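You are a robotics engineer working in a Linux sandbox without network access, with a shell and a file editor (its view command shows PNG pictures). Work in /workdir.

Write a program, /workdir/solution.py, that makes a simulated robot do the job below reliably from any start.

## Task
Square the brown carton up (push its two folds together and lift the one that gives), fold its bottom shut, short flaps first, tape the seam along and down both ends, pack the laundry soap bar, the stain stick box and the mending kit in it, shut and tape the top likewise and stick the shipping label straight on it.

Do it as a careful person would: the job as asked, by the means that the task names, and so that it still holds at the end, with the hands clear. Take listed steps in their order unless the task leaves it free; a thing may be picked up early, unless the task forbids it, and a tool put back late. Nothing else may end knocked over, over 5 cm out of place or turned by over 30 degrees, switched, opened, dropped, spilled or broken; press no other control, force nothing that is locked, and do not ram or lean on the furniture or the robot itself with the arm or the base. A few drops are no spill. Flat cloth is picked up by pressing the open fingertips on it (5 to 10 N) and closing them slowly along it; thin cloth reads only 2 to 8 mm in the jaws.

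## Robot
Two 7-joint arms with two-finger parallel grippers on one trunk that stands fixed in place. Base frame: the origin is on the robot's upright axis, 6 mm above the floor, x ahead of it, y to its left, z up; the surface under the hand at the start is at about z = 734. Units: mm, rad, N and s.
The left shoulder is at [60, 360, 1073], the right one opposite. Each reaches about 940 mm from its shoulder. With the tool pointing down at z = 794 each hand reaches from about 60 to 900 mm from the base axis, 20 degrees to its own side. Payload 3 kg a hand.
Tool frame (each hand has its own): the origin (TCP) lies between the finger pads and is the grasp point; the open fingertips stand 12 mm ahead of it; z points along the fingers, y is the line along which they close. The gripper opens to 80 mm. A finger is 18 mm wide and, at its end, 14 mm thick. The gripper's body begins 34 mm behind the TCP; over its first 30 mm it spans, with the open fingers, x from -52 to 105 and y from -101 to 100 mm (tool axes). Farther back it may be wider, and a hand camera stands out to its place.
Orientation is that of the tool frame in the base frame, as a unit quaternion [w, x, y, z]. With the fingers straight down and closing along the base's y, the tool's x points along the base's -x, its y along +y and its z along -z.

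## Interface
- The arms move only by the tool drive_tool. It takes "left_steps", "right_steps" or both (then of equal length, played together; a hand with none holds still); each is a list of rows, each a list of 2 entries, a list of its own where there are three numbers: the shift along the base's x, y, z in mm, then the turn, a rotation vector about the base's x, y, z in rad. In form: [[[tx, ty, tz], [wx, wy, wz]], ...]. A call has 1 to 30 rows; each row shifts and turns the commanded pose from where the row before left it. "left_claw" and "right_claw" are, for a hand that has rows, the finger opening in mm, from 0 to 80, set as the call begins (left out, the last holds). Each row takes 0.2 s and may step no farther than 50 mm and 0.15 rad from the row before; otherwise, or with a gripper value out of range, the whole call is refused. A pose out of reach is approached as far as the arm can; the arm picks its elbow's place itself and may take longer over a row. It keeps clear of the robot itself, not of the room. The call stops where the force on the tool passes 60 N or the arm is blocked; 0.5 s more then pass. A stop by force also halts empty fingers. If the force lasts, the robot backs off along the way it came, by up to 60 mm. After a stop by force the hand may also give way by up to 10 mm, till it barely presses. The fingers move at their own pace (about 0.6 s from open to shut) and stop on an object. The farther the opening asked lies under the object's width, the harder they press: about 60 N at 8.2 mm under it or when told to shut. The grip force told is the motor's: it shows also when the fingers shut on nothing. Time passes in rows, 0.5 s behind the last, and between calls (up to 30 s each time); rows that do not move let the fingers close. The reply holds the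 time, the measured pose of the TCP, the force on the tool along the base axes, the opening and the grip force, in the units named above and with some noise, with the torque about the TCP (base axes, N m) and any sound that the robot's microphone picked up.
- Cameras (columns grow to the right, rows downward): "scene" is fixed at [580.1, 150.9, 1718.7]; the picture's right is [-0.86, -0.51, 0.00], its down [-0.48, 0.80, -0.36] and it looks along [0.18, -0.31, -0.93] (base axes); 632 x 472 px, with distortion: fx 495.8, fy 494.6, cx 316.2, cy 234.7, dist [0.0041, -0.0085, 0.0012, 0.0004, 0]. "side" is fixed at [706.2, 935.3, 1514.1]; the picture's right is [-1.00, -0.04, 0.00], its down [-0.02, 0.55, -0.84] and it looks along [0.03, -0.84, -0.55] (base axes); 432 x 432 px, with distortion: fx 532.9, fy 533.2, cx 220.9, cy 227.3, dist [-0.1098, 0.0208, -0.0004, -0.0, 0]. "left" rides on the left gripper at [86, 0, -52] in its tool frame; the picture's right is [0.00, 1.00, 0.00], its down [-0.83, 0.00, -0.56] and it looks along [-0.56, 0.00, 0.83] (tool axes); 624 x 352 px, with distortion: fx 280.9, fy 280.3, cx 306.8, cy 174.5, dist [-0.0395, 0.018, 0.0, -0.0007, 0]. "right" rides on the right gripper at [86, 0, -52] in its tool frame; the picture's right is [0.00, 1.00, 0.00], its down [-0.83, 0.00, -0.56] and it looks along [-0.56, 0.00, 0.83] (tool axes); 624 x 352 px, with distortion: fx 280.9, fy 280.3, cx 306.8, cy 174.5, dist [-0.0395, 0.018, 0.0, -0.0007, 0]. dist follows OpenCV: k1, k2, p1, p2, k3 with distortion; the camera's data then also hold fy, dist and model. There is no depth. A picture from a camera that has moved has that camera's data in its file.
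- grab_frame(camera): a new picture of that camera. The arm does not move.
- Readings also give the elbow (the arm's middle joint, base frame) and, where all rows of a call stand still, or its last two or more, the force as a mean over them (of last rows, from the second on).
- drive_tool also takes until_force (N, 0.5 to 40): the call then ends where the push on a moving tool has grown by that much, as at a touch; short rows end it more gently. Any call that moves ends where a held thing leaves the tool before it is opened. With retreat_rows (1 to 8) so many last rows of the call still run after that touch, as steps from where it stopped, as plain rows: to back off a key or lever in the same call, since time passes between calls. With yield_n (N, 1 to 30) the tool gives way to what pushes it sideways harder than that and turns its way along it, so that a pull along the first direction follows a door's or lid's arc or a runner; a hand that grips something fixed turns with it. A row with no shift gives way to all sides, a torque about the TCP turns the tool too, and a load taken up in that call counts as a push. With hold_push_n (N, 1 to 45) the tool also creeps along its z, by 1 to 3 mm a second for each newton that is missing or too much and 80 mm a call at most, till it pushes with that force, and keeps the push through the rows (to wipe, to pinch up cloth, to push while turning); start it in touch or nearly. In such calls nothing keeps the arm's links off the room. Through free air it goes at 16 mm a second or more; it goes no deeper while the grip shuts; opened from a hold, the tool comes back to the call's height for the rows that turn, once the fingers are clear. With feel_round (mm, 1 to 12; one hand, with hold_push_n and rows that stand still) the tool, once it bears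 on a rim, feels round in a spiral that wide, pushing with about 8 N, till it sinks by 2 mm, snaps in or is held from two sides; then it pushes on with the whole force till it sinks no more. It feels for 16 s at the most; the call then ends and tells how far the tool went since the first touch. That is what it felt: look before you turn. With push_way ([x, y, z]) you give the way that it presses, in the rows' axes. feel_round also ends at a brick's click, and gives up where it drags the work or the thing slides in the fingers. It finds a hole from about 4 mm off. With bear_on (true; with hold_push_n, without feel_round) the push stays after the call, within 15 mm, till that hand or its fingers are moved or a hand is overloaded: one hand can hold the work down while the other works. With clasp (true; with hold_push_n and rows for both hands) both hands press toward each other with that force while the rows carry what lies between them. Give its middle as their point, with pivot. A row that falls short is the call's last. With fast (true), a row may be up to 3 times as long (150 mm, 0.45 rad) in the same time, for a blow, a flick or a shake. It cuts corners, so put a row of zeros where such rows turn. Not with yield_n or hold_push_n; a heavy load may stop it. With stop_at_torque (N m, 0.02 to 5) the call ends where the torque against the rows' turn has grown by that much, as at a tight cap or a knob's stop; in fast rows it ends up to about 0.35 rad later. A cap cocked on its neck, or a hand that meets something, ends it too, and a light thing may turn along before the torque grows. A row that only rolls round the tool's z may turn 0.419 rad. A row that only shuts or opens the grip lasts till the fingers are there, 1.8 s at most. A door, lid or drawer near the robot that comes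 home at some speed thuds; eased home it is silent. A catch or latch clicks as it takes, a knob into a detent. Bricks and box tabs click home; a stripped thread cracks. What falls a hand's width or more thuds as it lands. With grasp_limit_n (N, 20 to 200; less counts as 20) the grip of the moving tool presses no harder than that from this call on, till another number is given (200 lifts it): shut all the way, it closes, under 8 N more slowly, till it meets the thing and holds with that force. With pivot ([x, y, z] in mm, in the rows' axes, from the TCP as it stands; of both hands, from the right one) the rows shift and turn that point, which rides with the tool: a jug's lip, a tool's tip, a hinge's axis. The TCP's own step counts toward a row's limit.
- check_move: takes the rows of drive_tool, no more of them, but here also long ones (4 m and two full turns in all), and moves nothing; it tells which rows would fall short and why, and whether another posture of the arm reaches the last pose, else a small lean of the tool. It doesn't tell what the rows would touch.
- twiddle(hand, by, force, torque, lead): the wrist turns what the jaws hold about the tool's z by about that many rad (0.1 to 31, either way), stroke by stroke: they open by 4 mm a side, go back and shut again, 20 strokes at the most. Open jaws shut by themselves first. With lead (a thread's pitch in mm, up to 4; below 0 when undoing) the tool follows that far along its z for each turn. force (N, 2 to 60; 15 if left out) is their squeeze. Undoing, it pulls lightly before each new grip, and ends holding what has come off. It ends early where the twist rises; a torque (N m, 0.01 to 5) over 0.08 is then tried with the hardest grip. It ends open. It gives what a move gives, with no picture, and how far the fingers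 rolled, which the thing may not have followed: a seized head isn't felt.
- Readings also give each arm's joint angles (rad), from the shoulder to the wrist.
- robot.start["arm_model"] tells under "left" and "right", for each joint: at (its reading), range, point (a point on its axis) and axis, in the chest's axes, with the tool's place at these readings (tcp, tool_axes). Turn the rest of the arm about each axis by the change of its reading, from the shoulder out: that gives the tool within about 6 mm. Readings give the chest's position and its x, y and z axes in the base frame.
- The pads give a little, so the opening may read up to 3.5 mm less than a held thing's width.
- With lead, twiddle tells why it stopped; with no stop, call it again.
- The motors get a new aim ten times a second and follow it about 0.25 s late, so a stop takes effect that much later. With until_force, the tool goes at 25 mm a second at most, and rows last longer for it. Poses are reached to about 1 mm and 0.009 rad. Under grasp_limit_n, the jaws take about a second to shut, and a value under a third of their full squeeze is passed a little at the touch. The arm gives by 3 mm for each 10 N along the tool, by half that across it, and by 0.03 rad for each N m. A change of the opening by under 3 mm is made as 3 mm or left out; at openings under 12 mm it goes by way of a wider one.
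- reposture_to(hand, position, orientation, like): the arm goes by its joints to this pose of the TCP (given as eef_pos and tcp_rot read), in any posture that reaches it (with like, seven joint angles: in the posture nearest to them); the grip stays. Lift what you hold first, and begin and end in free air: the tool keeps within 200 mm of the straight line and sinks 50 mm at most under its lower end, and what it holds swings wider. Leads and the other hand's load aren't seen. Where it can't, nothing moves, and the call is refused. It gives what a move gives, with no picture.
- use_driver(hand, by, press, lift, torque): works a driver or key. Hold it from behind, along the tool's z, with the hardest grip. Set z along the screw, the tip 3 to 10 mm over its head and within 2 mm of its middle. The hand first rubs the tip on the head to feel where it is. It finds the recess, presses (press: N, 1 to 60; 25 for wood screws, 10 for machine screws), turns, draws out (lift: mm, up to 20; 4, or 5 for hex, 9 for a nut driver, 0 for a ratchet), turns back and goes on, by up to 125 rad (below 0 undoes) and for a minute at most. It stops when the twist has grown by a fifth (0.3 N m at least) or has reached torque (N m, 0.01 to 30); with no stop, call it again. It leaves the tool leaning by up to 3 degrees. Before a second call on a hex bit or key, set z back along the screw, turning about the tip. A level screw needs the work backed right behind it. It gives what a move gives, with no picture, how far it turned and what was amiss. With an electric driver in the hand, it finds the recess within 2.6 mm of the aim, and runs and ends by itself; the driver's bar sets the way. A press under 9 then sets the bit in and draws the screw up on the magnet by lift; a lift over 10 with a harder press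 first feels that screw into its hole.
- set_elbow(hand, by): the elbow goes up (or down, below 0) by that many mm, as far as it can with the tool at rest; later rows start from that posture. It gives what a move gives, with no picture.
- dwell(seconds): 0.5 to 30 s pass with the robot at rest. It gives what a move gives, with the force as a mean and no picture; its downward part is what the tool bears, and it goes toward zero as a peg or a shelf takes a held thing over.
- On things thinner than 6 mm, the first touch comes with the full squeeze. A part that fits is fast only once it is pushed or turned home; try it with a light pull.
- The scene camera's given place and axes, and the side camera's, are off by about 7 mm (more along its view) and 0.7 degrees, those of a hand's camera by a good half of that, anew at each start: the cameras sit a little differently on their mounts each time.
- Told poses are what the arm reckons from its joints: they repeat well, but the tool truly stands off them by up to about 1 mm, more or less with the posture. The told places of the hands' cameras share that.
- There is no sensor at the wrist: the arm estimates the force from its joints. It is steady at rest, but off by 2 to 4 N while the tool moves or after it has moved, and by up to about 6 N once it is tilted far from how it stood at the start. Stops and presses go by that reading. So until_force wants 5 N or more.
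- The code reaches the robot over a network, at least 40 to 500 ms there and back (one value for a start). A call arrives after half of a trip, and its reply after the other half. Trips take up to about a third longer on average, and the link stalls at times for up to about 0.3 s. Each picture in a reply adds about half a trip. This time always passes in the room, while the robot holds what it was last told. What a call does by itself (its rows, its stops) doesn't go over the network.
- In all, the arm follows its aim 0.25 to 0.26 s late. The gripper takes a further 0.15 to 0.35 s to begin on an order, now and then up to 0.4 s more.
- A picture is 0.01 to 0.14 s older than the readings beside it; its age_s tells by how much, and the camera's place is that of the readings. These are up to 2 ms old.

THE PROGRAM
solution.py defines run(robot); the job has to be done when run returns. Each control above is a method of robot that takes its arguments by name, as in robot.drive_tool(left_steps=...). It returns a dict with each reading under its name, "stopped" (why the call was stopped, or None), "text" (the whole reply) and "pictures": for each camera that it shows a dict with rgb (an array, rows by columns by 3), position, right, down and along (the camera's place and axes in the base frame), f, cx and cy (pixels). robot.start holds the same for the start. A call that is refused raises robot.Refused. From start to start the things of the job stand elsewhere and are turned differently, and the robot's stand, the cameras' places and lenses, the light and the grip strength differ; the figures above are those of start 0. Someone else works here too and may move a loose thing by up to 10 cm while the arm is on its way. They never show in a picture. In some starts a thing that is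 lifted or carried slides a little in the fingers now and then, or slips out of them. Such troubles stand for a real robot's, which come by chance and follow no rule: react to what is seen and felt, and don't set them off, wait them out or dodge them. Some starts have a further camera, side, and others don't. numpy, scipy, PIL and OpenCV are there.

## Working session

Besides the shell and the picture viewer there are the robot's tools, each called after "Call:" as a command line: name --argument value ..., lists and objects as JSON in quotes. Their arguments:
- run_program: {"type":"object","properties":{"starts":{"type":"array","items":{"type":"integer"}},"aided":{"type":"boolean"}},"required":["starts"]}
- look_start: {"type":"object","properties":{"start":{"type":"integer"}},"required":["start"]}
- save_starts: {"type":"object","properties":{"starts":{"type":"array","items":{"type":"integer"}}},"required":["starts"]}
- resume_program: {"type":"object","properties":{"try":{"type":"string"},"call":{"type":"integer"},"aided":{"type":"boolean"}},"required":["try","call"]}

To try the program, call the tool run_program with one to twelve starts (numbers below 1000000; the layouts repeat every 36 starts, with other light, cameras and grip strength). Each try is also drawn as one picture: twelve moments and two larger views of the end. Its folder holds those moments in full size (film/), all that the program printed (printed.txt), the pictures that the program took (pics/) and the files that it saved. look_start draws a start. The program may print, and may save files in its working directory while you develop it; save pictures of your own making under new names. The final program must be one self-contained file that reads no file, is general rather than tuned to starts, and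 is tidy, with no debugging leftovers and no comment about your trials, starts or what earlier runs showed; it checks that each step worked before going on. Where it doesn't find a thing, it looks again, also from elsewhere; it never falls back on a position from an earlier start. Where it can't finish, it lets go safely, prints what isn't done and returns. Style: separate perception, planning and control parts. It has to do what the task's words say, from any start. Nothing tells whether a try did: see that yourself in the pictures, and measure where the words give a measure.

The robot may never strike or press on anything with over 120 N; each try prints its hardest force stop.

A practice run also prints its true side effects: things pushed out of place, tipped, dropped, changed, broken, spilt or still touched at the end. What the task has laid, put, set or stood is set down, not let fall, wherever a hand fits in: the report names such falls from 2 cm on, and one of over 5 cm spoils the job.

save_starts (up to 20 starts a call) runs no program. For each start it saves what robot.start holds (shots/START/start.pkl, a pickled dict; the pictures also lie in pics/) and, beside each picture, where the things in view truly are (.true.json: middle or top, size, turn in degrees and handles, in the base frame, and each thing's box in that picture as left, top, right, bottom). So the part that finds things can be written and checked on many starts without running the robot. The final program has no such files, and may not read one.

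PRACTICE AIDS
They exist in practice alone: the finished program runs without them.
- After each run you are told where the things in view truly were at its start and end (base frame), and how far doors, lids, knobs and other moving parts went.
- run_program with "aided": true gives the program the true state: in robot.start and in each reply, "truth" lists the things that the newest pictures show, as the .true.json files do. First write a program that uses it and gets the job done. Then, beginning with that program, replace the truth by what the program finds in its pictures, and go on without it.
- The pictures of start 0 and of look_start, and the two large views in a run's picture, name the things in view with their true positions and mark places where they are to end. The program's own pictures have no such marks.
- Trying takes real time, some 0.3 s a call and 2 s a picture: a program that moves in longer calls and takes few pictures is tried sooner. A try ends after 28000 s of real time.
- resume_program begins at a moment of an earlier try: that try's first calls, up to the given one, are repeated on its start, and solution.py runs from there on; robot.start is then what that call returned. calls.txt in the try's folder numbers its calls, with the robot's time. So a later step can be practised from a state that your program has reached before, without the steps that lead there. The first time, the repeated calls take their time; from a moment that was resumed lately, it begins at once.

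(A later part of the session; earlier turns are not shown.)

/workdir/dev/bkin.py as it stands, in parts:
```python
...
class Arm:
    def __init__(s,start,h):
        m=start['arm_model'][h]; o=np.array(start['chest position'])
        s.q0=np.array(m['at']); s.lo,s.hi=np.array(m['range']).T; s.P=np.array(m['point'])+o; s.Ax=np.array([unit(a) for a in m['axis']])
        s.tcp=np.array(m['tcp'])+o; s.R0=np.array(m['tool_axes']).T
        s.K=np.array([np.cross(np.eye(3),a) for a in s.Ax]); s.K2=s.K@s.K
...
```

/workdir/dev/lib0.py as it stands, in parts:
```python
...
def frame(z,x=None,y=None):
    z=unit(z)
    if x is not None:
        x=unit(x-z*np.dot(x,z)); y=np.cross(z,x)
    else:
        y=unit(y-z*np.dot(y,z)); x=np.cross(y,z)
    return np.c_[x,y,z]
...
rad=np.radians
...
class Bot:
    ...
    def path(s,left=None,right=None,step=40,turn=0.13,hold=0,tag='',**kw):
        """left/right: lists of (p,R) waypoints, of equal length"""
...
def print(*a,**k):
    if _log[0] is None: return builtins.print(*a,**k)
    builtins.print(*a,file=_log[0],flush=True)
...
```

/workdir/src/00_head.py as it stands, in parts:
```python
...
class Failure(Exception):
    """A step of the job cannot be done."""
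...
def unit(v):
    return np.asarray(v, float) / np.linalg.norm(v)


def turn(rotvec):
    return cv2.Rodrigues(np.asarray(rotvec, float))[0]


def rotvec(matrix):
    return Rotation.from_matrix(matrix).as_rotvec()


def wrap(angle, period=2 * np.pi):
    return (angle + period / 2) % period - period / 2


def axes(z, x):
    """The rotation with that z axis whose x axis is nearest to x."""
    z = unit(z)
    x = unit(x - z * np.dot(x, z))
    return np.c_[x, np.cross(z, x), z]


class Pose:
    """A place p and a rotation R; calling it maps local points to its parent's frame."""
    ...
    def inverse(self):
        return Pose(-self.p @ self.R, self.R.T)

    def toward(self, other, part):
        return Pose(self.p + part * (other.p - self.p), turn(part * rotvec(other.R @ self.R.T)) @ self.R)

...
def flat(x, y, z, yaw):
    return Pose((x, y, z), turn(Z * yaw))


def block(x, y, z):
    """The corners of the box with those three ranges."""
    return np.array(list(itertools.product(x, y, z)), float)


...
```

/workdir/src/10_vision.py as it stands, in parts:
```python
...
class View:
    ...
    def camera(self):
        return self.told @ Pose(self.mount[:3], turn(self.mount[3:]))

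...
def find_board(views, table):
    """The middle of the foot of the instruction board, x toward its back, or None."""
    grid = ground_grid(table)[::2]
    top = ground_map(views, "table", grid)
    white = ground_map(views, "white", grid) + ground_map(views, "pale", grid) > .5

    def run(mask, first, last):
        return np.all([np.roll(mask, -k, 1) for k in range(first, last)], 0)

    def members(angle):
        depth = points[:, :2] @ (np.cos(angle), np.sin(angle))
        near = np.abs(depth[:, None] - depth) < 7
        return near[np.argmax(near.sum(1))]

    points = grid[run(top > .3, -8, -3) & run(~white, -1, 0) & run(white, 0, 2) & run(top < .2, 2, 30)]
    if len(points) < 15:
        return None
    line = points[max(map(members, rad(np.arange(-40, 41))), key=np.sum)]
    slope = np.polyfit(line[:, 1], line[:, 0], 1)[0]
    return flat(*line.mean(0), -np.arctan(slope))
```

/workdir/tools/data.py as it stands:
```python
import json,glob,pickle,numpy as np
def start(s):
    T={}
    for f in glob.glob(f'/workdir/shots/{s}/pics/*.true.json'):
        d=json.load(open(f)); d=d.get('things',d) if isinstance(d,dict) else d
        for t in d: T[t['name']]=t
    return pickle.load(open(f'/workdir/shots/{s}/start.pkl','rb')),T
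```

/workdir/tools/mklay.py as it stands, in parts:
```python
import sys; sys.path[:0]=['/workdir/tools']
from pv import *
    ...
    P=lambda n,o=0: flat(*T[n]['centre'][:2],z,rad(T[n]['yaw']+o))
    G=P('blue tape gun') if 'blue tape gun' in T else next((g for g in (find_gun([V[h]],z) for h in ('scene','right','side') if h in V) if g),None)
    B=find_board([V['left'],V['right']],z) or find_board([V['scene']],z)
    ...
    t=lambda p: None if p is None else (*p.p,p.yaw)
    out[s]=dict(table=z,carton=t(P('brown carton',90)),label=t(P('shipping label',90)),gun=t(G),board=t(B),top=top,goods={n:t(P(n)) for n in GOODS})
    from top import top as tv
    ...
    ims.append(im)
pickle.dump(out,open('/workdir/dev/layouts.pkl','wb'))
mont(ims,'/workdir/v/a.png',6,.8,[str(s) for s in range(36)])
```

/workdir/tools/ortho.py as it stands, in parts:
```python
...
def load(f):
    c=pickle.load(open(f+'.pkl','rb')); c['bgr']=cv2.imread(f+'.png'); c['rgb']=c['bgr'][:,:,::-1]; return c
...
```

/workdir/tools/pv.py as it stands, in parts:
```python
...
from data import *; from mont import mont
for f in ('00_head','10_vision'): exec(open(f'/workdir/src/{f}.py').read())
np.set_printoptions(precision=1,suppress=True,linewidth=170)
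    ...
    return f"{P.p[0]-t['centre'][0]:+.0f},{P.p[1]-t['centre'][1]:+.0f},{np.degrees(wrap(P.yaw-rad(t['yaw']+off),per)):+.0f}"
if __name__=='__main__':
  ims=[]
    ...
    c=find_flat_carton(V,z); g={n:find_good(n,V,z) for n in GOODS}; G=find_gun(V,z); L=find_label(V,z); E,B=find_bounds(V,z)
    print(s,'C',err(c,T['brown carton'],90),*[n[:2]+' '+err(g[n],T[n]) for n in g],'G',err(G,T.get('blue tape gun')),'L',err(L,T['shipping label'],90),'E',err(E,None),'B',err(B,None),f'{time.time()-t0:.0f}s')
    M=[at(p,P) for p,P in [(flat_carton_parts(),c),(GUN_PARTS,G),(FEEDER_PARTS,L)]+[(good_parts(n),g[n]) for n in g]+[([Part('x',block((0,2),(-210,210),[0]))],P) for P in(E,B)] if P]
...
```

View /workdir/v/a.png

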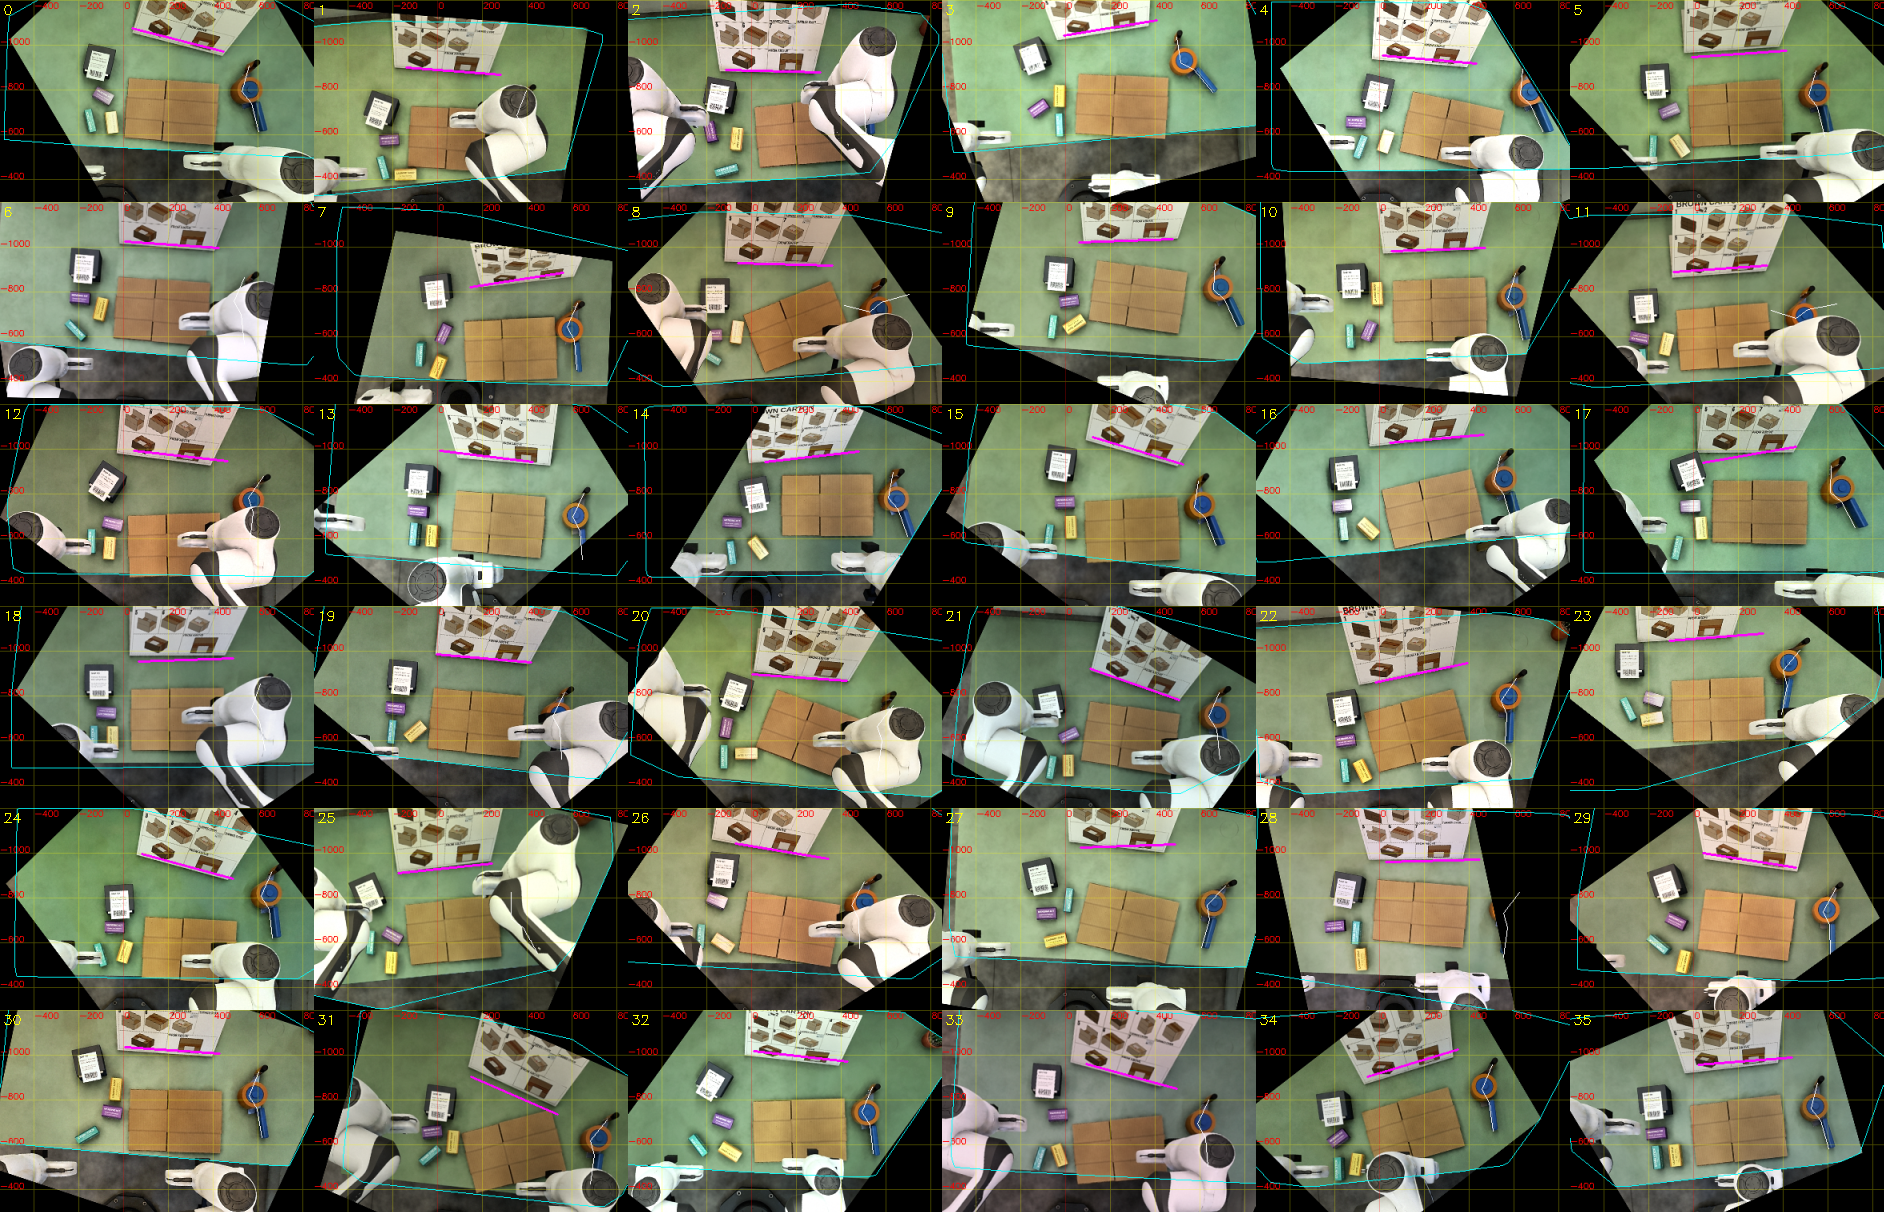

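```bash
cd /workdir && python3 - <<'E'
import pickle,numpy as np,cv2
L=pickle.load(open('dev/layouts.pkl','rb'))
r=np.radians
def hub(s,x,y,yaw):
    c,sn=np.cos(r(yaw)),np.sin(r(yaw)); L[s]['gun']=(x-39*c+9*sn,y-39*sn-9*c,L[s]['table'],r(yaw))
for s in L: print(s,None if L[s]['gun'] is None else np.round(np.array(L[s]['gun'])*[1,1,1,57.3])[[0,1,3]],end='; ')
L[2]['gun']=(752,-485,733,r(3)); hub(8,720,-535,0); hub(11,690,-455,-5); hub(17,815,-640,25); hub(20,675,-575,0)
for s,(a,b) in {9:(560,490),23:(540,620),25:(400,500),28:(470,440)}.items():
    L[s]['top']=cv2.convexHull(np.float32([[a,500],[b,-800],[1200,-800],[1200,500]]))
pickle.dump(L,open('dev/layouts.pkl','wb'))
E
cat > src/20_poses.py <<'E'


# ----------------------------------------------------------------------------
# Planning I: the hands' poses for each step, in the frame of the thing handled
# ----------------------------------------------------------------------------

def sin(degrees):
    return np.sin(rad(degrees))


def cos(degrees):
    return np.cos(rad(degrees))


def tip(point, z, x):
    """The tool's pose with the middle between its fingertips at that point."""
    return Pose(point - FINGERTIP * unit(z), axes(z, x))


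def at_left_fold(x, y, z, lean):
    """The edges of both fingertips at a point of the left fold."""
    inward = vec(0, -cos(lean), sin(lean))
    return tip(vec(x, y, z) - 9 * inward, vec(0, -sin(lean), -cos(lean)), inward)


def at_right_fold(x, y, z, lean):
    """The open hand over the carton, the pad edge of its outer finger at a point of the right fold."""
    return tip(vec(x, y + 40 * cos(lean), z + 40 * sin(lean)), vec(0, sin(lean), -cos(lean)), -X)


def beside_folds(x, off):
    return {"left": at_left_fold(x, LEFT_FOLD + off, 3, 8), "right": at_right_fold(x, RIGHT_FOLD - off, 8, 15)}


def raising(x, angle, slide):
    """Both hands on the folds with the end walls at that angle; the carton slides right as it opens."""
    squeeze = np.interp(angle, (2, 15, 30), (10, 6, 2))
    lean = np.clip(angle - 25, 8, 56)
    inward, up = squeeze * unit((240 + 170 * cos(angle), 170 * sin(angle)))
    shift = -Y * slide * np.interp(angle, (15, 50), (0, 1))
    left = at_left_fold(x, LEFT_FOLD - squeeze + 3 * sin(angle) ** 4,
                        1 + 17 * sin(lean) - 2 * sin(lean - 8) + max(0, lean - 50), lean)
    right = at_right_fold(x, -120 - 170 * cos(angle) - 4 * sin(angle) + inward,
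                          2 + 170 * sin(angle) - .7 * up + 4 * sin(angle) ** 4, 15)
    return {"left": left + shift, "right": right + shift}


def racking(angle, off=0., up=0.):
    """The right hand hooked over the tube's upper right corner, its inner finger pressing on top."""
    press = np.interp(angle, (90, 100, 115), (7, 5, 2))
    return at_right_fold(0, -122 - 170 * cos(angle) - off, 8 + 170 * sin(angle) - press + up, 0)


def clasping(hand, half):
    """Flat fingertips on the face at that distance along y, the camera toward z."""
    return tip(Y * SIDE[hand] * half, -Y * SIDE[hand], Z)


def tumbling(start, goal, size, way, lift):
    """The poses of a box's middle during a quarter turn about its y axis, just above the table."""
    return [start.toward(goal, part) @ Pose(Z * (lift + (size[2] * cos(90 * part) + size[0] * sin(90 * part)) / 2),
                                            turn(Y * way * part * np.pi / 2)) for part in np.linspace(0, 1, 7)]


def on_short_flap(hand, height, angle, radius=42):
    """The open hand beyond the carton's end, its inner finger on the short flap."""
    x = 122 - radius * sin(angle) + 9 * cos(angle) + 47
    return tip(vec(SIDE[hand] * x, -12, height - 6 + radius * cos(angle) + 4 * sin(angle)), vec(0, sin(12), -cos(12)), Y)


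def on_long_flap(hand, height, angle, radius=55, lean=25):
    side = SIDE[hand]
    outward, normal = vec(0, side * cos(lean), -sin(lean)), vec(0, side * cos(angle), sin(angle))
    point = vec(0, side * (85 - radius * sin(angle)), height - 3 + radius * cos(angle))
    return tip(point + normal * (4 + 8 * abs(normal @ outward)), vec(0, -side * sin(lean), -cos(lean)), outward)


def pinching_flap(side, facing, height):
    return tip(vec(0, side * 87, height + 57), -Z, X * facing)


def straddling(z):
    """The open hand with a finger on each long flap, near the seam's near end."""
    return tip(vec(-85, 0, z), -Z, -X)


def steadying(z):
    """The left hand on the left long flap, leaning out of the gun's way."""
    return tip(vec(0, 62, z), vec(0, -sin(35), -cos(35)), Y)


def holding_gun(lean, facing):
    return Pose(GUN_GRASP, axes(vec(sin(lean), 0, -cos(lean)), X * facing))


def gun_at(x, z, tilt, y=0.):
    """The gun with its roller at that point, its handle tilted from upright toward the near end."""
    rotation = turn(-Y * rad(tilt)) @ np.c_[-Z, X, -Y]
    return Pose(vec(x, y, z) - rotation @ GUN_ROLLER, rotation)


# The roller's way: x, height over the shut top, the gun's tilt and, where it is off the seam, y.
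TAPE_APPROACH = [(100, 60, 0, -200), (150, 40, 0, -100), (150, 30, 0), (147, -57, 0)]
TAPE_UP = [(128, -57, 0), (128, 0, 0), (128, 4, 10), (124, 7, 20), (115, 7, 25), (86, 7, 25)]
TAPE_ALONG = [(-20, 7, 40), (-120, 7, 40)]
TAPE_DOWN = [(-127, 7, 40), (-131, 3, 42), (-132, -3, 43), (-132, -19, 48), (-132, -49, 56), (-132, -59, 57)]
TAPE_CUT = [(-133, -59, 38)]
TAPE_LEAVE = [(-160, -39, 38), (-160, 41, 20), (-160, 50, 20, -200)]


def pinching_label(x, z, slope, facing):
    """The hand pointing along x and down by slope, its fingers closing on the label's faces."""
    return tip(vec(x, 0, z), vec(cos(slope), 0, -sin(slope)), Y * facing)


def peeling(facing):
    way = [(-85, 14), (-37, 8.5), (-37, 18), (-42, 48), (-57, 98)]
    return [pinching_label(x, FEEDER_HEIGHT + z, 30, facing) for x, z in way]


def laying(facing):
    """The label's far edge touches down first; the hand then swings about that edge."""
    way = [(48, 35, 25), (48, 35, -3), (35, 40, 0), (25, 47, 0), (15, 55, 0), (7, 60, 0), (1, 62, 0), (-2, 62, 0)]
    return [pinching_label(LABEL_LONG / 2 - 80 * cos(rise) - 17 * cos(slope), 80 * sin(rise) + 17 * sin(slope) + up,
                           slope, facing) for rise, slope, up in way]


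def holding_good(name, lean):
    """The hand near one end of a good that reaches out under the camera."""
    length, _, height = GOODS[name]
    return tip(vec(18 - length / 2, 0, height - 19), vec(-sin(lean), 0, -cos(lean)), X)


# Where the fingertips let each good go: x, z and the hand's roll. The kit lies on the other two.
SLOTS = {SOAP: (25, 38, 17), STICK: (-25, 40, -17), KIT: (0, 62, 0)}


def stowing(name, side, up=0.):
    """The hand in the open carton, leaning toward its camera so that it fits between the long walls."""
    x, z, roll = SLOTS[name]
    rotation = turn(-Y * rad(roll)) @ axes(vec(0, -side * sin(30), -cos(30)), Y * side)
    return tip(vec(x, -side * 63, z + up), rotation[:, 2], rotation[:, 0])


def pressing(point, yaw, lean=0.):
    return tip(point, vec(sin(lean), 0, -cos(lean)), -vec(cos(yaw), sin(yaw), 0))


def viewing(target, azimuth, pitch, distance):
    along = vec(cos(azimuth) * cos(pitch), sin(azimuth) * cos(pitch), -sin(pitch))
    return Pose(target - distance * along, axes(along, vec(-sin(azimuth), cos(azimuth), 0))) @ CAMERA.inverse()
E
cat > src/25_plan.py <<'E'


# ----------------------------------------------------------------------------
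# Planning II: reach, clearance, and the choice of places and grips
# ----------------------------------------------------------------------------

CARTON, GUN, LABEL, BOARD = "carton", "tape gun", "shipping label", "instruction board"
NO_LOAD = np.zeros((0, 4))

# Poses that a hand (or, with no hand, a thing) goes through; load holds balls (x, y, z, radius) that go along.
Stroke = namedtuple("Stroke", "hand poses gap load", defaults=(80, NO_LOAD))
Plan = namedtuple("Plan", "option strokes")

HAND_BALLS = np.array(
    [(0, y, -59, 22) for y in range(-80, 81, 20)] + [(0, y, -80, 30) for y in range(-72, 73, 36)]
    + [(x, y, -47, 10) for x in (-10, 10) for y in (-91, 91)]
    + [(-40, y, z, 13) for y in (-6, 6) for z in (-58, -72)]
    + [(95, 0, -69, 19), (60, 0, -82, 12), (-50, -50, -130, 18)] + [(0, 0, z, 44) for z in (-140, -175, -210, -240)], float)
GUN_BALLS = vec((39, 9, 29, 58), (100, -35, 29, 32), (135, -42, 29, 32), (-135, -18, 29, 22))
LABEL_BALLS = vec((-20, 0, 45, 25), (20, 0, 45, 25), (-20, 0, 90, 30), (20, 0, 90, 30))


def finger_balls(gap):
    return np.array([(0, side * (gap / 2 + out), z, radius) for side in (1, -1)
                     for out, z, radius in ((7, 4, 9), (8, -9, 9.5), (12, -25, 13))])


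def carried(balls, pose):
    return np.c_[pose(balls[:, :3]), balls[:, 3]]


def edge_balls(size, bottom):
    """Points along the edges of a box whose middle lies over the origin."""
    corners = block(*[(-side / 2, side / 2) for side in size[:2]], (bottom, bottom + size[2]))
    points = np.vstack([np.linspace(a, b, int(np.linalg.norm(b - a) / 25) + 2)
                        for a, b in itertools.combinations(corners, 2) if np.count_nonzero(a - b) == 1])
    return np.c_[points, np.full(len(points), 3.)]


class Box(namedtuple("Box", "pose low high rounding", defaults=(0,))):
    def distance(self, points):
        def outside(beyond):
            return np.linalg.norm(np.maximum(beyond, 0), axis=-1) + np.minimum(beyond.max(-1), 0)

        local = self.pose.local(points)
        beyond = np.maximum(self.low - local, local - self.high)
        return outside(np.stack([outside(beyond[..., :2]) - self.rounding, beyond[..., 2]], -1))


class Scene:
    """What is known of the table and the things on it."""

    def __init__(self):
        self.table = 740.
        self.top = None
        self.poses = {}
        self.shapes = {name: [(size * (-.5, -.5, 0), size * (.5, .5, 1))] for name, size in GOODS.items()}
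        self.shapes[CARTON] = [((-HALF_TUBE, RIGHT_FOLD, 0), (HALF_TUBE, LEFT_FOLD, 14))]
        self.shapes[GUN] = [((-153, -30, 0), (0, -6, 47)), (GUN_HUB * (1, 1, 0), GUN_HUB, 54), ((50, -63, 0), (154, -18, 58))]
        self.shapes[LABEL] = [((-33, -60, 0), (85, 60, FEEDER_HEIGHT)), ((-57, -38, 70), (0, 38, 77))]

    def set_carton(self, pose, size):
        self.poses[CARTON] = pose
        self.shapes[CARTON] = [(np.multiply(size, (-.5, -.5, 0)), np.multiply(size, (.5, .5, 1)))]

    def obstacles(self, *without):
        boxes = [Box(pose, *shape) for name, pose in self.poses.items() if name not in without + (BOARD,)
                 for shape in self.shapes[name]]
        if BOARD in self.poses:
            boxes.append(Box(self.poses[BOARD] @ Pose(0 * X, turn(Y * rad(23))), (0, -240, -50), (150, 240, 310)))
        return boxes

    def carton_walls(self, pose):
        return [Box(pose @ flat(0, 0, 0, yaw), low, (HALF_LONG, HALF_WIDE, OPEN_HEIGHT)) for yaw in (0, np.pi)
                for low in ((HALF_LONG - 4, -HALF_WIDE, 0), (-HALF_LONG, HALF_WIDE - 4, 0))]

    def overhang(self, pose, size):
        """How far a corner of that footprint reaches over the table's edge; below 0 where none does."""
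        corners = pose(block((-size[0] / 2, size[0] / 2), (-size[1] / 2, size[1] / 2), [0]))
        return -min(cv2.pointPolygonTest(self.top, (x, y), True) for x, y, _ in corners)


class Arm:
    """The kinematics of one arm, for many postures at once."""

    EASY = vec(.2, -.1, .1, 2.2, 0, 1, 0)

    def __init__(self, start, hand):
        model, chest = start["arm_model"][hand], Pose(start["chest position"], np.array(start["chest axes"]).T)
        self.zero = np.array(model["at"])
        self.low, self.high = np.array(model["range"]).T
        self.points, self.axes = chest(model["point"]), np.array([chest.R @ unit(axis) for axis in model["axis"]])
        self.tool = chest @ Pose(model["tcp"], np.array(model["tool_axes"]).T)
        self.crosses = np.array([np.cross(np.eye(3), axis) for axis in self.axes])

    def forward(self, joints):
        """The tool's places and rotations, and a point on each joint's axis with that axis."""
        rotation, shift = np.tile(np.eye(3), (len(joints), 1, 1)), np.zeros((len(joints), 3))
        points, ways = np.empty((2, len(joints), 7, 3))
        for k, cross in enumerate(self.crosses):
            points[:, k], ways[:, k] = rotation @ self.points[k] + shift, rotation @ self.axes[k]
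            angle = (joints[:, k] - self.zero[k])[:, None, None]
            rotation = rotation @ (np.eye(3) + np.sin(angle) * cross + (1 - np.cos(angle)) * (cross @ cross))
            shift = points[:, k] - rotation @ self.points[k]
        return rotation @ self.tool.p + shift, rotation @ self.tool.R, points, ways

    def solve(self, places, rotations, joints, rounds):
        """Postures for the poses, found from the given ones, and their slack; the last joint is left free."""
        middle, half = (self.low + self.high) / 2, (self.high - self.low) / 2
        for left in range(rounds, -1, -1):
            tool, rotation, points, ways = self.forward(joints)
            miss = np.c_[(places - tool) / 300, rotvec(rotations @ rotation.transpose(0, 2, 1))]
            if not left:
                break
            rates = np.concatenate([np.cross(ways, tool[:, None] - points) / 300, ways], 2)
            jacobian = rates.transpose(0, 2, 1)
            ease = .4 * ((joints - middle) / half) ** 7 * (1, 1, 1, 1, 1, 1, 0) + .03 * (joints - self.EASY) * (1, 1, 1, 0, 0, 0, 0)
            ease = -ease[..., None] * (left > 4)
            step = (ease + rates @ np.linalg.solve(jacobian @ rates + 2e-3 * np.eye(6), miss[..., None] - jacobian @ ease))[..., 0]
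            step[:, :6] /= np.maximum(1, np.abs(step[:, :6]).max(1, keepdims=True) / .35)
            joints = joints + step
            joints[:, :6] = np.clip(joints[:, :6], self.low[:6], self.high[:6])
        slack = np.minimum(joints - self.low - (0, 0, 0, .25, 0, 0, 0), self.high - joints)[:, :6].min(1)
        return joints, np.where(300 * np.linalg.norm(miss, axis=1) < 3, slack, -1)

    def roll_to(self, rotations, joints):
        """The postures with their last joint turned as near to the rotations as it can bring them."""
        _, rotation, _, ways = self.forward(joints)
        rest = Rotation.from_matrix(rotations @ rotation.transpose(0, 2, 1)).as_quat()
        return joints + np.outer(wrap(2 * np.arctan2(np.sum(rest[:, :3] * ways[:, 6], 1), rest[:, 3])), np.eye(7)[6])

    def follow(self, places, rotations):
        """Postures along each of several ways, and the least slack to a joint's limit on each."""
        joints, postures, slacks = np.tile(self.EASY, (len(places), 1)), [], []
        for k in range(places.shape[1]):
            joints, slack = self.solve(places[:, k], rotations[:, k], self.roll_to(rotations[:, k], joints), 10 if k else 30)
            postures.append(joints)
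            slacks.append(slack)
        postures = np.stack(postures, 1)
        roll = postures[:, :, 6]
        off_middle = (roll.min(1) + roll.max(1) - self.low[6] - self.high[6]) / 2
        roll += (wrap(off_middle) - off_middle)[:, None]
        return postures, np.min(slacks + [roll.min(1) - self.low[6], self.high[6] - roll.max(1)], 0)

    def wrist_balls(self, joints):
        """The middles of balls, 56 mm in radius, that fill the wrist and the forearm."""
        _, _, points, ways = self.forward(joints.reshape(-1, 7))
        wrist = [points[:, 4] + off * ways[:, 5] for off in (30, -15, -55, -90)]
        forearm = [points[:, 4] + part * (points[:, 3] - points[:, 4]) for part in (.25, .5, .75, 1)]
        return np.stack(wrist + forearm, 1).reshape(*joints.shape[:-1], -1, 3)


def stacked(ways):
    return np.array([[pose.p for pose in way] for way in ways]), np.array([[pose.R for pose in way] for way in ways])


def shortfall(value, wanted):
    """A cost that grows as a value falls short of what is wanted, without bound below 0."""
    return np.where(value > 0, 3 * np.maximum(1 - value / wanted, 0) ** 2, np.inf)


class Planner:
    """Chooses, among the ways of doing a step, one within reach and clear of the other things."""

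    TUBE = vec(2 * HALF_TUBE, 2 * HALF_LONG, 2 * HALF_WIDE)
    STANDING = vec(2 * HALF_LONG, 2 * HALF_WIDE, OPEN_HEIGHT)

    def __init__(self, start, scene):
        self.arms = {hand: Arm(start, hand) for hand in HANDS}
        self.scene = scene

    def _room(self, centres, radii, obstacles, floor=True):
        gaps = [box.distance(centres) for box in obstacles] + [centres[..., 2] - self.scene.table + (20 if floor else 1e3)]
        return (np.min(gaps, 0) - radii).min(-1)

    def _hand_room(self, stroke, places, rotations, obstacles):
        """The clearance of a hand and its load at each of the poses."""
        def centres(balls):
            return places[..., None, :] + balls[:, :3] @ np.swapaxes(rotations, -1, -2)

        if stroke.hand is None:
            return self._room(centres(stroke.load), stroke.load[:, 3], obstacles, floor=False)
        light = np.r_[finger_balls(stroke.gap), stroke.load]
        return np.minimum(self._room(centres(light), light[:, 3], obstacles, floor=False),
                          self._room(centres(HAND_BALLS), HAND_BALLS[:, 3], obstacles))

    def choose(self, options, strokes_of, obstacles, cost_of=lambda option: 0, room=20, most=250):
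        """The best of the options as a plan, or None; obstacles may be a function of the option."""
        options = list(options)
        costs = np.array([cost_of(option) for option in options], float)
        plans = {k: strokes_of(options[k]) for k in np.flatnonzero(np.isfinite(costs))}
        for with_arm in (False, True):
            for number in range(len(next(iter(plans.values()), ()))):
                alive = [k for k in np.argsort(costs)[:most if with_arm else None] if np.isfinite(costs[k])]
                if not alive:
                    return None
                stroke = plans[alive[0]][number]
                places, rotations = stacked([plans[k][number].poses for k in alive])
                if not with_arm:
                    costs[alive] += shortfall(self._hand_room(stroke, places, rotations, obstacles).min(1), room)
                elif stroke.hand:
                    arm = self.arms[stroke.hand]
                    postures, slack = arm.follow(places, rotations)
                    wrist_room = self._room(arm.wrist_balls(postures), 56, obstacles).min(1)
                    costs[alive] += shortfall(slack - .03, .4) + shortfall(wrist_room, 30)
        if not np.isfinite(costs).any():
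            return None
        return Plan(options[np.argmin(costs)], plans[np.argmin(costs)])

    def route(self, stroke, start, joints, obstacles):
        """A way up, across and down to the stroke's first pose, and the posture wanted before going down."""
        arm, goal = self.arms[stroke.hand], stroke.poses[0]
        wanted = arm.follow(*stacked([stroke.poses]))[0][0, 0]
        parts = np.r_[0, 0, np.linspace(0, 1, 13), 1, 1]
        seeds = joints + np.outer(parts, wanted - joints)
        rotations = arm.forward(seeds)[1]
        rotations[:3], rotations[-3:] = start.R, goal.R
        lifts = np.arange(0, 401, 25.)
        places = np.tile(start.p + np.outer(parts, goal.p - start.p), (len(lifts), 1, 1))
        places[:, 2:-2, 2] = np.maximum(places[:, 2:-2, 2], min(start.p[2], goal.p[2]) + lifts[:, None])
        places[:, [1, -2]] = (places[:, [0, -1]] + places[:, [2, -3]]) / 2
        postures, slack = arm.solve(places.reshape(-1, 3), np.tile(rotations, (len(lifts), 1, 1)), np.tile(seeds, (len(lifts), 1)), 20)
        postures, slack = postures.reshape(len(lifts), -1, 7), slack.reshape(len(lifts), -1)
        room = np.minimum(self._hand_room(stroke, places, rotations, obstacles), self._room(arm.wrist_balls(postures), 56, obstacles))
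        room = np.minimum(room, places[..., 2] - self.scene.table - FINGERTIP)
        sweep = np.linalg.norm((goal.p - start.p)[:2]) + 100 * np.linalg.norm(rotvec(goal.R @ start.R.T))
        needed = np.minimum(30, np.minimum(room[0, 0] + .3 * sweep * parts, room[0, -1] + .3 * sweep * (1 - parts)))
        cost = lifts / 400 + np.maximum(needed - room, 0).max(1) / 15 + np.maximum(-room, 0).max(1) + 3 * (slack < 0).sum(1)
        best = np.argmin(cost)
        return [Pose(p, R) for p, R in zip(places[best, 2:-2], rotations[2:-2])], postures[best, -3]

    def viewpoint(self, hands, target, azimuths, pitch, distance, obstacles):
        """A pose from which a hand's camera sees the target; earlier hands and azimuths are preferred."""
        options = itertools.product(enumerate(azimuths), (0, 12, -12, 24), (1, 1.2, 1.45))
        plans = (self.choose(choices, lambda o: [Stroke(hand, [viewing(target, o[0][1], pitch + o[1], distance * o[2])])],
                             obstacles, lambda o: .25 * o[0][0] + abs(o[1]) / 30 + 2 * o[2], room=50)
                 for hand, choices in zip(hands, itertools.tee(options, len(hands))))
        return next((plan.strokes[0] for plan in plans if plan), None)

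    def _squaring_strokes(self, carton, x, slide):
        stages = [beside_folds(x, 6)] + [raising(x, angle, slide) for angle in (15, 33, 45, 60, 75, 90)]
        over = (carton + carton.R @ (-Y * slide)) @ racking(135)
        return [Stroke("left", [carton @ stage["left"] for stage in stages], 36),
                Stroke("right", [carton @ stage["right"] for stage in stages] + [over])]

    def squaring(self, without=()):
        """Where along the folds the hands push, and how far the carton slides as it opens."""
        return self.choose(itertools.product((0, -12, 12), (85, 105, 125, 145)),
                           lambda o: self._squaring_strokes(self.scene.poses[CARTON], *o),
                           self.scene.obstacles(CARTON, *without), lambda o: abs(o[0]) / 40 + o[1] / 150, room=12)

    def _places(self, yaws, reach=(120, 150), pitch=30):
        """Poses on the table round the carton's present place."""
        x, y, _ = self.scene.poses[CARTON].p
        return [flat(x + dx, y + dy, self.scene.table, rad(yaw)) for dx in np.arange(-reach[0], reach[0] + 1, pitch)
                for dy in np.arange(-reach[1], reach[1] + 1, pitch) for yaw in yaws]

    def _place_cost(self, pose, size):
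        return (shortfall(22 - self.scene.overhang(pose, size), 35)
                + np.linalg.norm(pose.p - self.scene.poses[CARTON].p) / 600)

    def _footprint(self, *poses):
        return Stroke(None, poses, load=edge_balls(self.STANDING * (1, 1, 0), 20))

    def _short_flap_strokes(self, pose, height):
        return [Stroke(hand, [pose @ on_short_flap(hand, height, angle) for angle in (-20, 90, 165)]) for hand in HANDS]

    def _tumble_strokes(self, start, goal, size, way, contact, roll):
        middles = tumbling(start, goal, size, way, 0)[::2]
        grip = Pose(contact, turn(Y * rad(roll)))
        return [Stroke(None, middles[1:], load=edge_balls(size, -size[2] / 2))] + [
            Stroke(hand, [middle @ grip @ clasping(hand, size[1] / 2 + off)
                          for middle, off in zip(middles[:1] + middles + middles[-1:], (20, 0, 0, 0, 0, 20))], 30)
            for hand in HANDS]

    def standing_up(self):
        """How the tube is clasped by its end walls and where it is stood, bottom up."""
        tube = self.scene.poses[CARTON]

        def strokes_of(option):
            return (self._tumble_strokes(tube, option[0], self.TUBE, *option[1:])
                    + self._short_flap_strokes(option[0] @ flat(0, 0, 0, np.pi / 2), OPEN_HEIGHT))

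        grips = [(1, vec(-22, 0, 45), -45), (1, vec(-25, 0, 50), -75)]
        goals = self._places((-15, 0, 15), (80, 40), 40) + [tube]
        return self.choose([(goal, *grip) for goal in goals for grip in grips], strokes_of, self.scene.obstacles(CARTON),
                           lambda o: self._place_cost(o[0], self.TUBE[::-1]) + abs(o[0].yaw))

    FLIP_CONTACTS = (vec(-35, 0, 55), vec(-40, 0, 40))

    def flipping(self, half, way=None):
        """One of the two quarter turns, clasped by the long walls, that turn the carton over."""
        start, size = self.scene.poses[CARTON], self.STANDING[::-1] if half else self.STANDING
        goals = self._places((-10, 0, 10), (60, 30)) + [start]
        options = [(goal, sense, self.FLIP_CONTACTS[half] * (sense, 1, 1), roll - 45 * sense)
                   for goal in goals for sense in ([way] if way else (1, -1)) for roll in (-45, -20, 0)]
        return self.choose(options, lambda o: self._tumble_strokes(start, o[0], size, *o[1:]),
                           self.scene.obstacles(CARTON), lambda o: self._place_cost(o[0], size[::-1]))

    def tape_stroke(self, carton, height, hold):
        way = TAPE_APPROACH + TAPE_UP[-1:] + TAPE_ALONG + TAPE_DOWN[-1:] + TAPE_LEAVE
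        poses = [(carton + Z * height) @ gun_at(*station) @ hold for station in way]
        return Stroke("right", poses, 22, carried(GUN_BALLS, hold.inverse()))

    def gun_grip(self):
        """How the gun is held; the plan's option is the hand's pose in the gun's frame."""
        gun = self.scene.poses[GUN]
        holds = {holding_gun(lean, facing): lean / 25 + (facing > 0) for lean, facing in ((0, -1), (7, -1), (13, -1), (25, 1))}
        return self.choose(holds, lambda hold: [Stroke("right", [gun @ hold + Z * up for up in (90, 0, 150)], 56)],
                           self.scene.obstacles(GUN), holds.get)

    def taping_place(self, height):
        """Where the carton stands, seam toward the robot, to have its long flaps shut and taped."""
        hold, grip = self.gun_grip_apart()

        def strokes_of(pose):
            strokes = [self._footprint(pose), self.tape_stroke(pose, height, hold),
                       Stroke("left", [pose @ straddling(height), pose @ steadying(height)])]
            strokes += [Stroke(hand, [pose @ on_long_flap(hand, height, angle) for angle in (-20, 95)], 60) for hand in HANDS]
            if height == OPEN_HEIGHT:
                return strokes + self._tumble_strokes(pose, flat(*pose.p, 0), self.STANDING, 1, self.FLIP_CONTACTS[0], -65)[1:]
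            return strokes + [Stroke("left", [(pose + Z * height) @ step for step in laying(1)[::7]], 0)]

        def cost_of(pose):
            return self._place_cost(pose, self.STANDING) + shortfall(self._room_beside(pose, height + 50, grip), 20)

        return self.choose(self._places((-10, 0, 10, 20, 30, 40)), strokes_of, self.scene.obstacles(CARTON), cost_of)

    def gun_grip_apart(self):
        carton = self.scene.poses.pop(CARTON)
        plan = self.gun_grip()
        self.scene.poses[CARTON] = carton
        if plan is None:
            raise Failure("the tape gun is out of reach")
        return plan.option, plan.strokes[0]

    def _room_beside(self, carton, height, stroke):
        box = Box(carton, (-HALF_LONG, -HALF_WIDE, 0), (HALF_LONG, HALF_WIDE, height))
        return self._hand_room(stroke, *stacked([stroke.poses]), [box]).min()

    def packing_place(self):
        """Where the open carton stands, ends toward the hands, to be packed and have its short flaps folded."""
        goods = [self.scene.poses[name].p + 20 * Z for name in GOODS if name in self.scene.poses]

        def strokes_of(pose):
            return ([self._footprint(pose)] + self._short_flap_strokes(pose, SHUT_HEIGHT)
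                    + [Stroke("left", [pose @ stowing(name, -1, up) for name in (SOAP, STICK) for up in (200, 0)], 50)])

        def cost_of(pose):
            box = Box(pose, -self.STANDING * (.5, .5, 0), self.STANDING * (.5, .5, 1))
            return (self._place_cost(pose, self.STANDING) + abs(pose.yaw - np.pi / 2) / 2
                    + sum(shortfall(box.distance(good), 150) for good in goods))

        return self.choose(self._places((70, 80, 90, 100, 110)), strokes_of, self.scene.obstacles(CARTON), cost_of)

    def turning(self, goal, height):
        """How the carton, pinched by a long flap, is slid and turned to the goal."""
        start, obstacles = self.scene.poses[CARTON], self.scene.obstacles(CARTON)
        nearer = wrap(goal.yaw - start.yaw, np.pi)

        def way_of(via, angle):
            turned = [flat(*via.p, start.yaw + part * angle) for part in np.linspace(0, 1, 9)]
            return [start] + turned + [Pose(goal.p, turned[-1].R)]

        def strokes_of(option):
            way, hand, side, facing = option
            return [Stroke(hand, [pose @ pinching_flap(side, facing, height) for pose in way], 50)]

        def cost_of(way):
            detour = np.linalg.norm(way[1].p - start.p) + np.linalg.norm(way[1].p - goal.p)
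            return detour / 400 + shortfall(60 - max(self.scene.overhang(pose, self.STANDING) for pose in way[1::2]), 60)

        for angle in (nearer, nearer - np.copysign(np.pi, nearer)):
            ways = [way_of(via, angle) for via in self._places([0], (100, 140), 20)]
            plan = self.choose(ways, lambda way: [self._footprint(*way[1:-1])], obstacles, cost_of)
            for hand in ("right", "left") if plan else ():
                pinch = self.choose(itertools.product([plan.option], [hand], (1, -1), (1, -1)), strokes_of, obstacles)
                if pinch:
                    return pinch
        return None

    GRIPS = [(end, lean) for lean in (15, 5) for end in (0, np.pi)]

    def _grip_stroke(self, name, pose, end, lean):
        grip = pose @ flat(0, 0, 0, end) @ holding_good(name, lean)
        return Stroke("left", [grip + Z * up for up in (100, 40, 0)], GOODS[name][1] + 12)

    def good_grip(self, name):
        return self.choose(self.GRIPS, lambda o: [self._grip_stroke(name, self.scene.poses[name], *o)],
                           self.scene.obstacles(name), lambda o: -o[1] / 15, room=10)

    def dragging(self, name):
        """How a good that the hand cannot take is drawn, by a press on its top, to where it can."""
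        pose, size = self.scene.poses[name], GOODS[name]

        def strokes_of(option):
            shift, yaw, grip = option
            return [Stroke(None, [pose + part * shift for part in (.3, .55, .8, 1)], load=edge_balls(size * (1, 1, 0), 15)),
                    self._grip_stroke(name, pose + shift, *grip),
                    Stroke("left", [pressing(pose.p + Z * size[2] + part * shift, yaw) for part in (0, .5, 1)], 14)]

        shifts = [length * vec(cos(way), sin(way), 0) for length in (30, 60, 90, 120, 160) for way in range(0, 360, 30)]
        return self.choose(itertools.product(shifts, range(-150, 91, 30), self.GRIPS), strokes_of, self.scene.obstacles(name),
                           lambda o: np.linalg.norm(o[0]) / 80 - o[2][1] / 30 + shortfall(-self.scene.overhang(pose + o[0], size), 15),
                           room=15)

    def label_spot(self, side):
        return self.scene.poses[CARTON] @ Pose((0, side * 44, SHUT_HEIGHT))

    def labelling(self):
        """On which side the camera is while the label is peeled and laid."""
        def strokes_of(facing):
            return [Stroke("left", [self.scene.poses[LABEL] @ pose for pose in peeling(facing)]
                           + [self.label_spot(1) @ pose for pose in laying(facing)], 24)]

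        return self.choose((1, -1), strokes_of, self.scene.obstacles(CARTON, LABEL), lambda facing: -facing / 4)
E
cat > tools/pp.py <<'E'
import sys,time; sys.path[:0]=['/workdir/tools']
from data import *
for f in ('00_head','10_vision','20_poses','25_plan'): exec(open(f'/workdir/src/{f}.py').read())
np.set_printoptions(precision=2,suppress=True,linewidth=170)
LAY=pickle.load(open('/workdir/dev/layouts.pkl','rb'))
def setup(s):
    st,T=start(s); l=LAY[s]; sc=Scene(); sc.table=l['table']; sc.top=l['top']
    sc.poses={CARTON:flat(*l['carton']),GUN:flat(*l['gun']),LABEL:flat(*l['label']),BOARD:flat(*l['board']),**{n:flat(*v) for n,v in l['goods'].items()}}
    return sc,Planner(st,sc)
def rate(P,plan,obs):
    if plan is None: return 'NONE'
    sl=[];ro=[]
    for s in plan.strokes:
        p,R=stacked([s.poses]); ro.append(P._hand_room(s,p,R,obs).min())
        if s.hand: q,m=P.arms[s.hand].follow(p,R); sl.append(m[0]); ro.append(P._room(P.arms[s.hand].wrist_balls(q),56,obs).min())
    return f'[{min(sl):.2f} {min(ro):.0f}]'.replace('0.','.')
ps=lambda p:f'{p.p[0]:.0f},{p.p[1]:.0f},{np.degrees(p.yaw):.0f}'
def test(s):
    sc,P=setup(s); o=[f'{s:2d}']; t0=time.time(); ob=lambda *a: sc.obstacles(CARTON,*a)
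    try:
        q=P.squaring(); o+=['sq',rate(P,q,ob())]
        if q is None: o+=['(gun)' if P.squaring((GUN,)) else '(goods)' if P.squaring(tuple(GOODS)) else '(?)']
        c=sc.poses[CARTON]; sc.set_carton(c+c.R@(-Y*((q.option[1] if q else 105)-15)),P.TUBE)
        q=P.standing_up(); o+=['up',rate(P,q,ob())]; sc.set_carton(q.option[0]@flat(0,0,0,np.pi/2),P.STANDING)
        q=P.taping_place(OPEN_HEIGHT); o+=['T',rate(P,q,ob())]; T=q.option; o+=[ps(T)]
        q=P.turning(T,OPEN_HEIGHT); o+=['t',rate(P,q,ob())]; sc.set_carton(T,P.STANDING)
        q=P.gun_grip(); o+=['g',rate(P,q,sc.obstacles(GUN)),f'{np.degrees(np.arcsin(q.option.R[0,2])):.0f}']
        q=P.flipping(0); o+=['f',rate(P,q,ob())]; sc.set_carton(q.option[0],P.STANDING[::-1])
        q=P.flipping(1,q.option[1]); o+=[rate(P,q,ob())]; sc.set_carton(q.option[0],P.STANDING)
        q=P.packing_place(); o+=['P',rate(P,q,ob())]; T=q.option; o+=[ps(T)]
        q=P.turning(T,SHUT_HEIGHT); o+=['t',rate(P,q,ob())]; sc.set_carton(T,P.STANDING)
        left=list(GOODS)
        while left:
            c=[n for n in left if n!=KIT or len(left)==1]
            n=next((n for n in c if P.good_grip(n)),None)
            if n: o+=[n[:1]+rate(P,P.good_grip(n),sc.obstacles(n))]
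            else:
                n=c[0]; q=P.dragging(n); o+=[n[:1]+'DRAG'+rate(P,q,sc.obstacles(n))]
            left.remove(n); del sc.poses[n]
        q=P.taping_place(SHUT_HEIGHT); o+=['T',rate(P,q,ob())]; T=q.option; o+=[ps(T)]
        q=P.turning(T,SHUT_HEIGHT); o+=['t',rate(P,q,ob())]; sc.set_carton(T,P.STANDING)
        q=P.labelling(); o+=['L',rate(P,q,ob(LABEL))]
    except (AttributeError,Failure) as e: o+=['!!',str(e)[:30]]
    return ' '.join(o)+f' {time.time()-t0:.0f}s'
if __name__=='__main__':
    from multiprocessing import Pool
    with Pool(2) as p:
        for l in p.imap(test,[int(a) for a in sys.argv[1:]] or range(36)): print(l,flush=True)
E
OMP_NUM_THREADS=1 python3 tools/pp.py 0 1 2 3
```

```text
0 [ 756. -549.   15.]; 1 [ 647. -373.   10.]; 2 [ 747. -486.    3.]; 3 [ 894. -549.   39.]; 4 [ 744. -653.   24.]; 5 [ 736. -534.   13.]; 6 [ 717. -507.    6.]; 7 [ 603. -591.    5.]; 8 [ 728. -564.  106.]; 9 [ 776. -686.   25.]; 10 [ 731. -591.   12.]; 11 [ 696. -495.  102.]; 12 [ 740. -563.   -5.]; 13 [ 656. -619.    5.]; 14 [ 746. -632.   19.]; 15 [ 705. -601.   22.]; 16 [ 815. -531.   16.]; 17 [ 775. -638.   28.]; 18 [ 704. -589.   10.]; 19 [ 668. -528.    4.]; 20 [ 621. -568.   -7.]; 21 [ 666. -655.    7.]; 22 [ 739. -552.   -4.]; 23 [ 871. -404.  -10.]; 24 [ 768. -630.    6.]; 25 [ 675. -357.   30.]; 26 [ 727. -460.    2.]; 27 [ 728. -631.  -15.]; 28 [ 689. -558.   -8.]; 29 [ 700. -592.    1.]; 30 [ 777. -578.    9.]; 31 [ 576. -688.   -8.]; 32 [ 709. -509.    7.]; 33 [ 652. -605.    6.]; 34 [ 808. -472.    7.]; 35 [ 723. -546.   17.];  0 sq [.09 10] up [.52 20] T [.33 19] 698,-127,-10 t [.87 280] g [.83 86] 0 f [.65 19] [.64 26] P NONE !! 'NoneType' object has no attri 5s
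 1 sq [.24 9] up [.82 16] T [.30 11] 568,-143,20 t [.63 244] g [.82 53] 0 f [.56 28] [.76 20] P [.44 37] 568,-143,90 t [.99 182] l[.37 14] s[.42 27] mDRAG[.77 13] T [.36 76] 568,-143,20 t [.56 232] L NONE 10s
 2 sq NONE (?) up [.80 13] T [.29 20] 611,-192,10 t [.65 242] g [.91 86] 0 f [.68 37] [.75 20] P [.47 48] 521,-192,90 t [.76 196] l[.76 22] s[.45 55] m[.73 13] T [.36 61] 611,-192,10 t [.72 197] L NONE 8s
 3 sq NONE (goods) up NONE !! 'NoneType' object has no attri 1s
```

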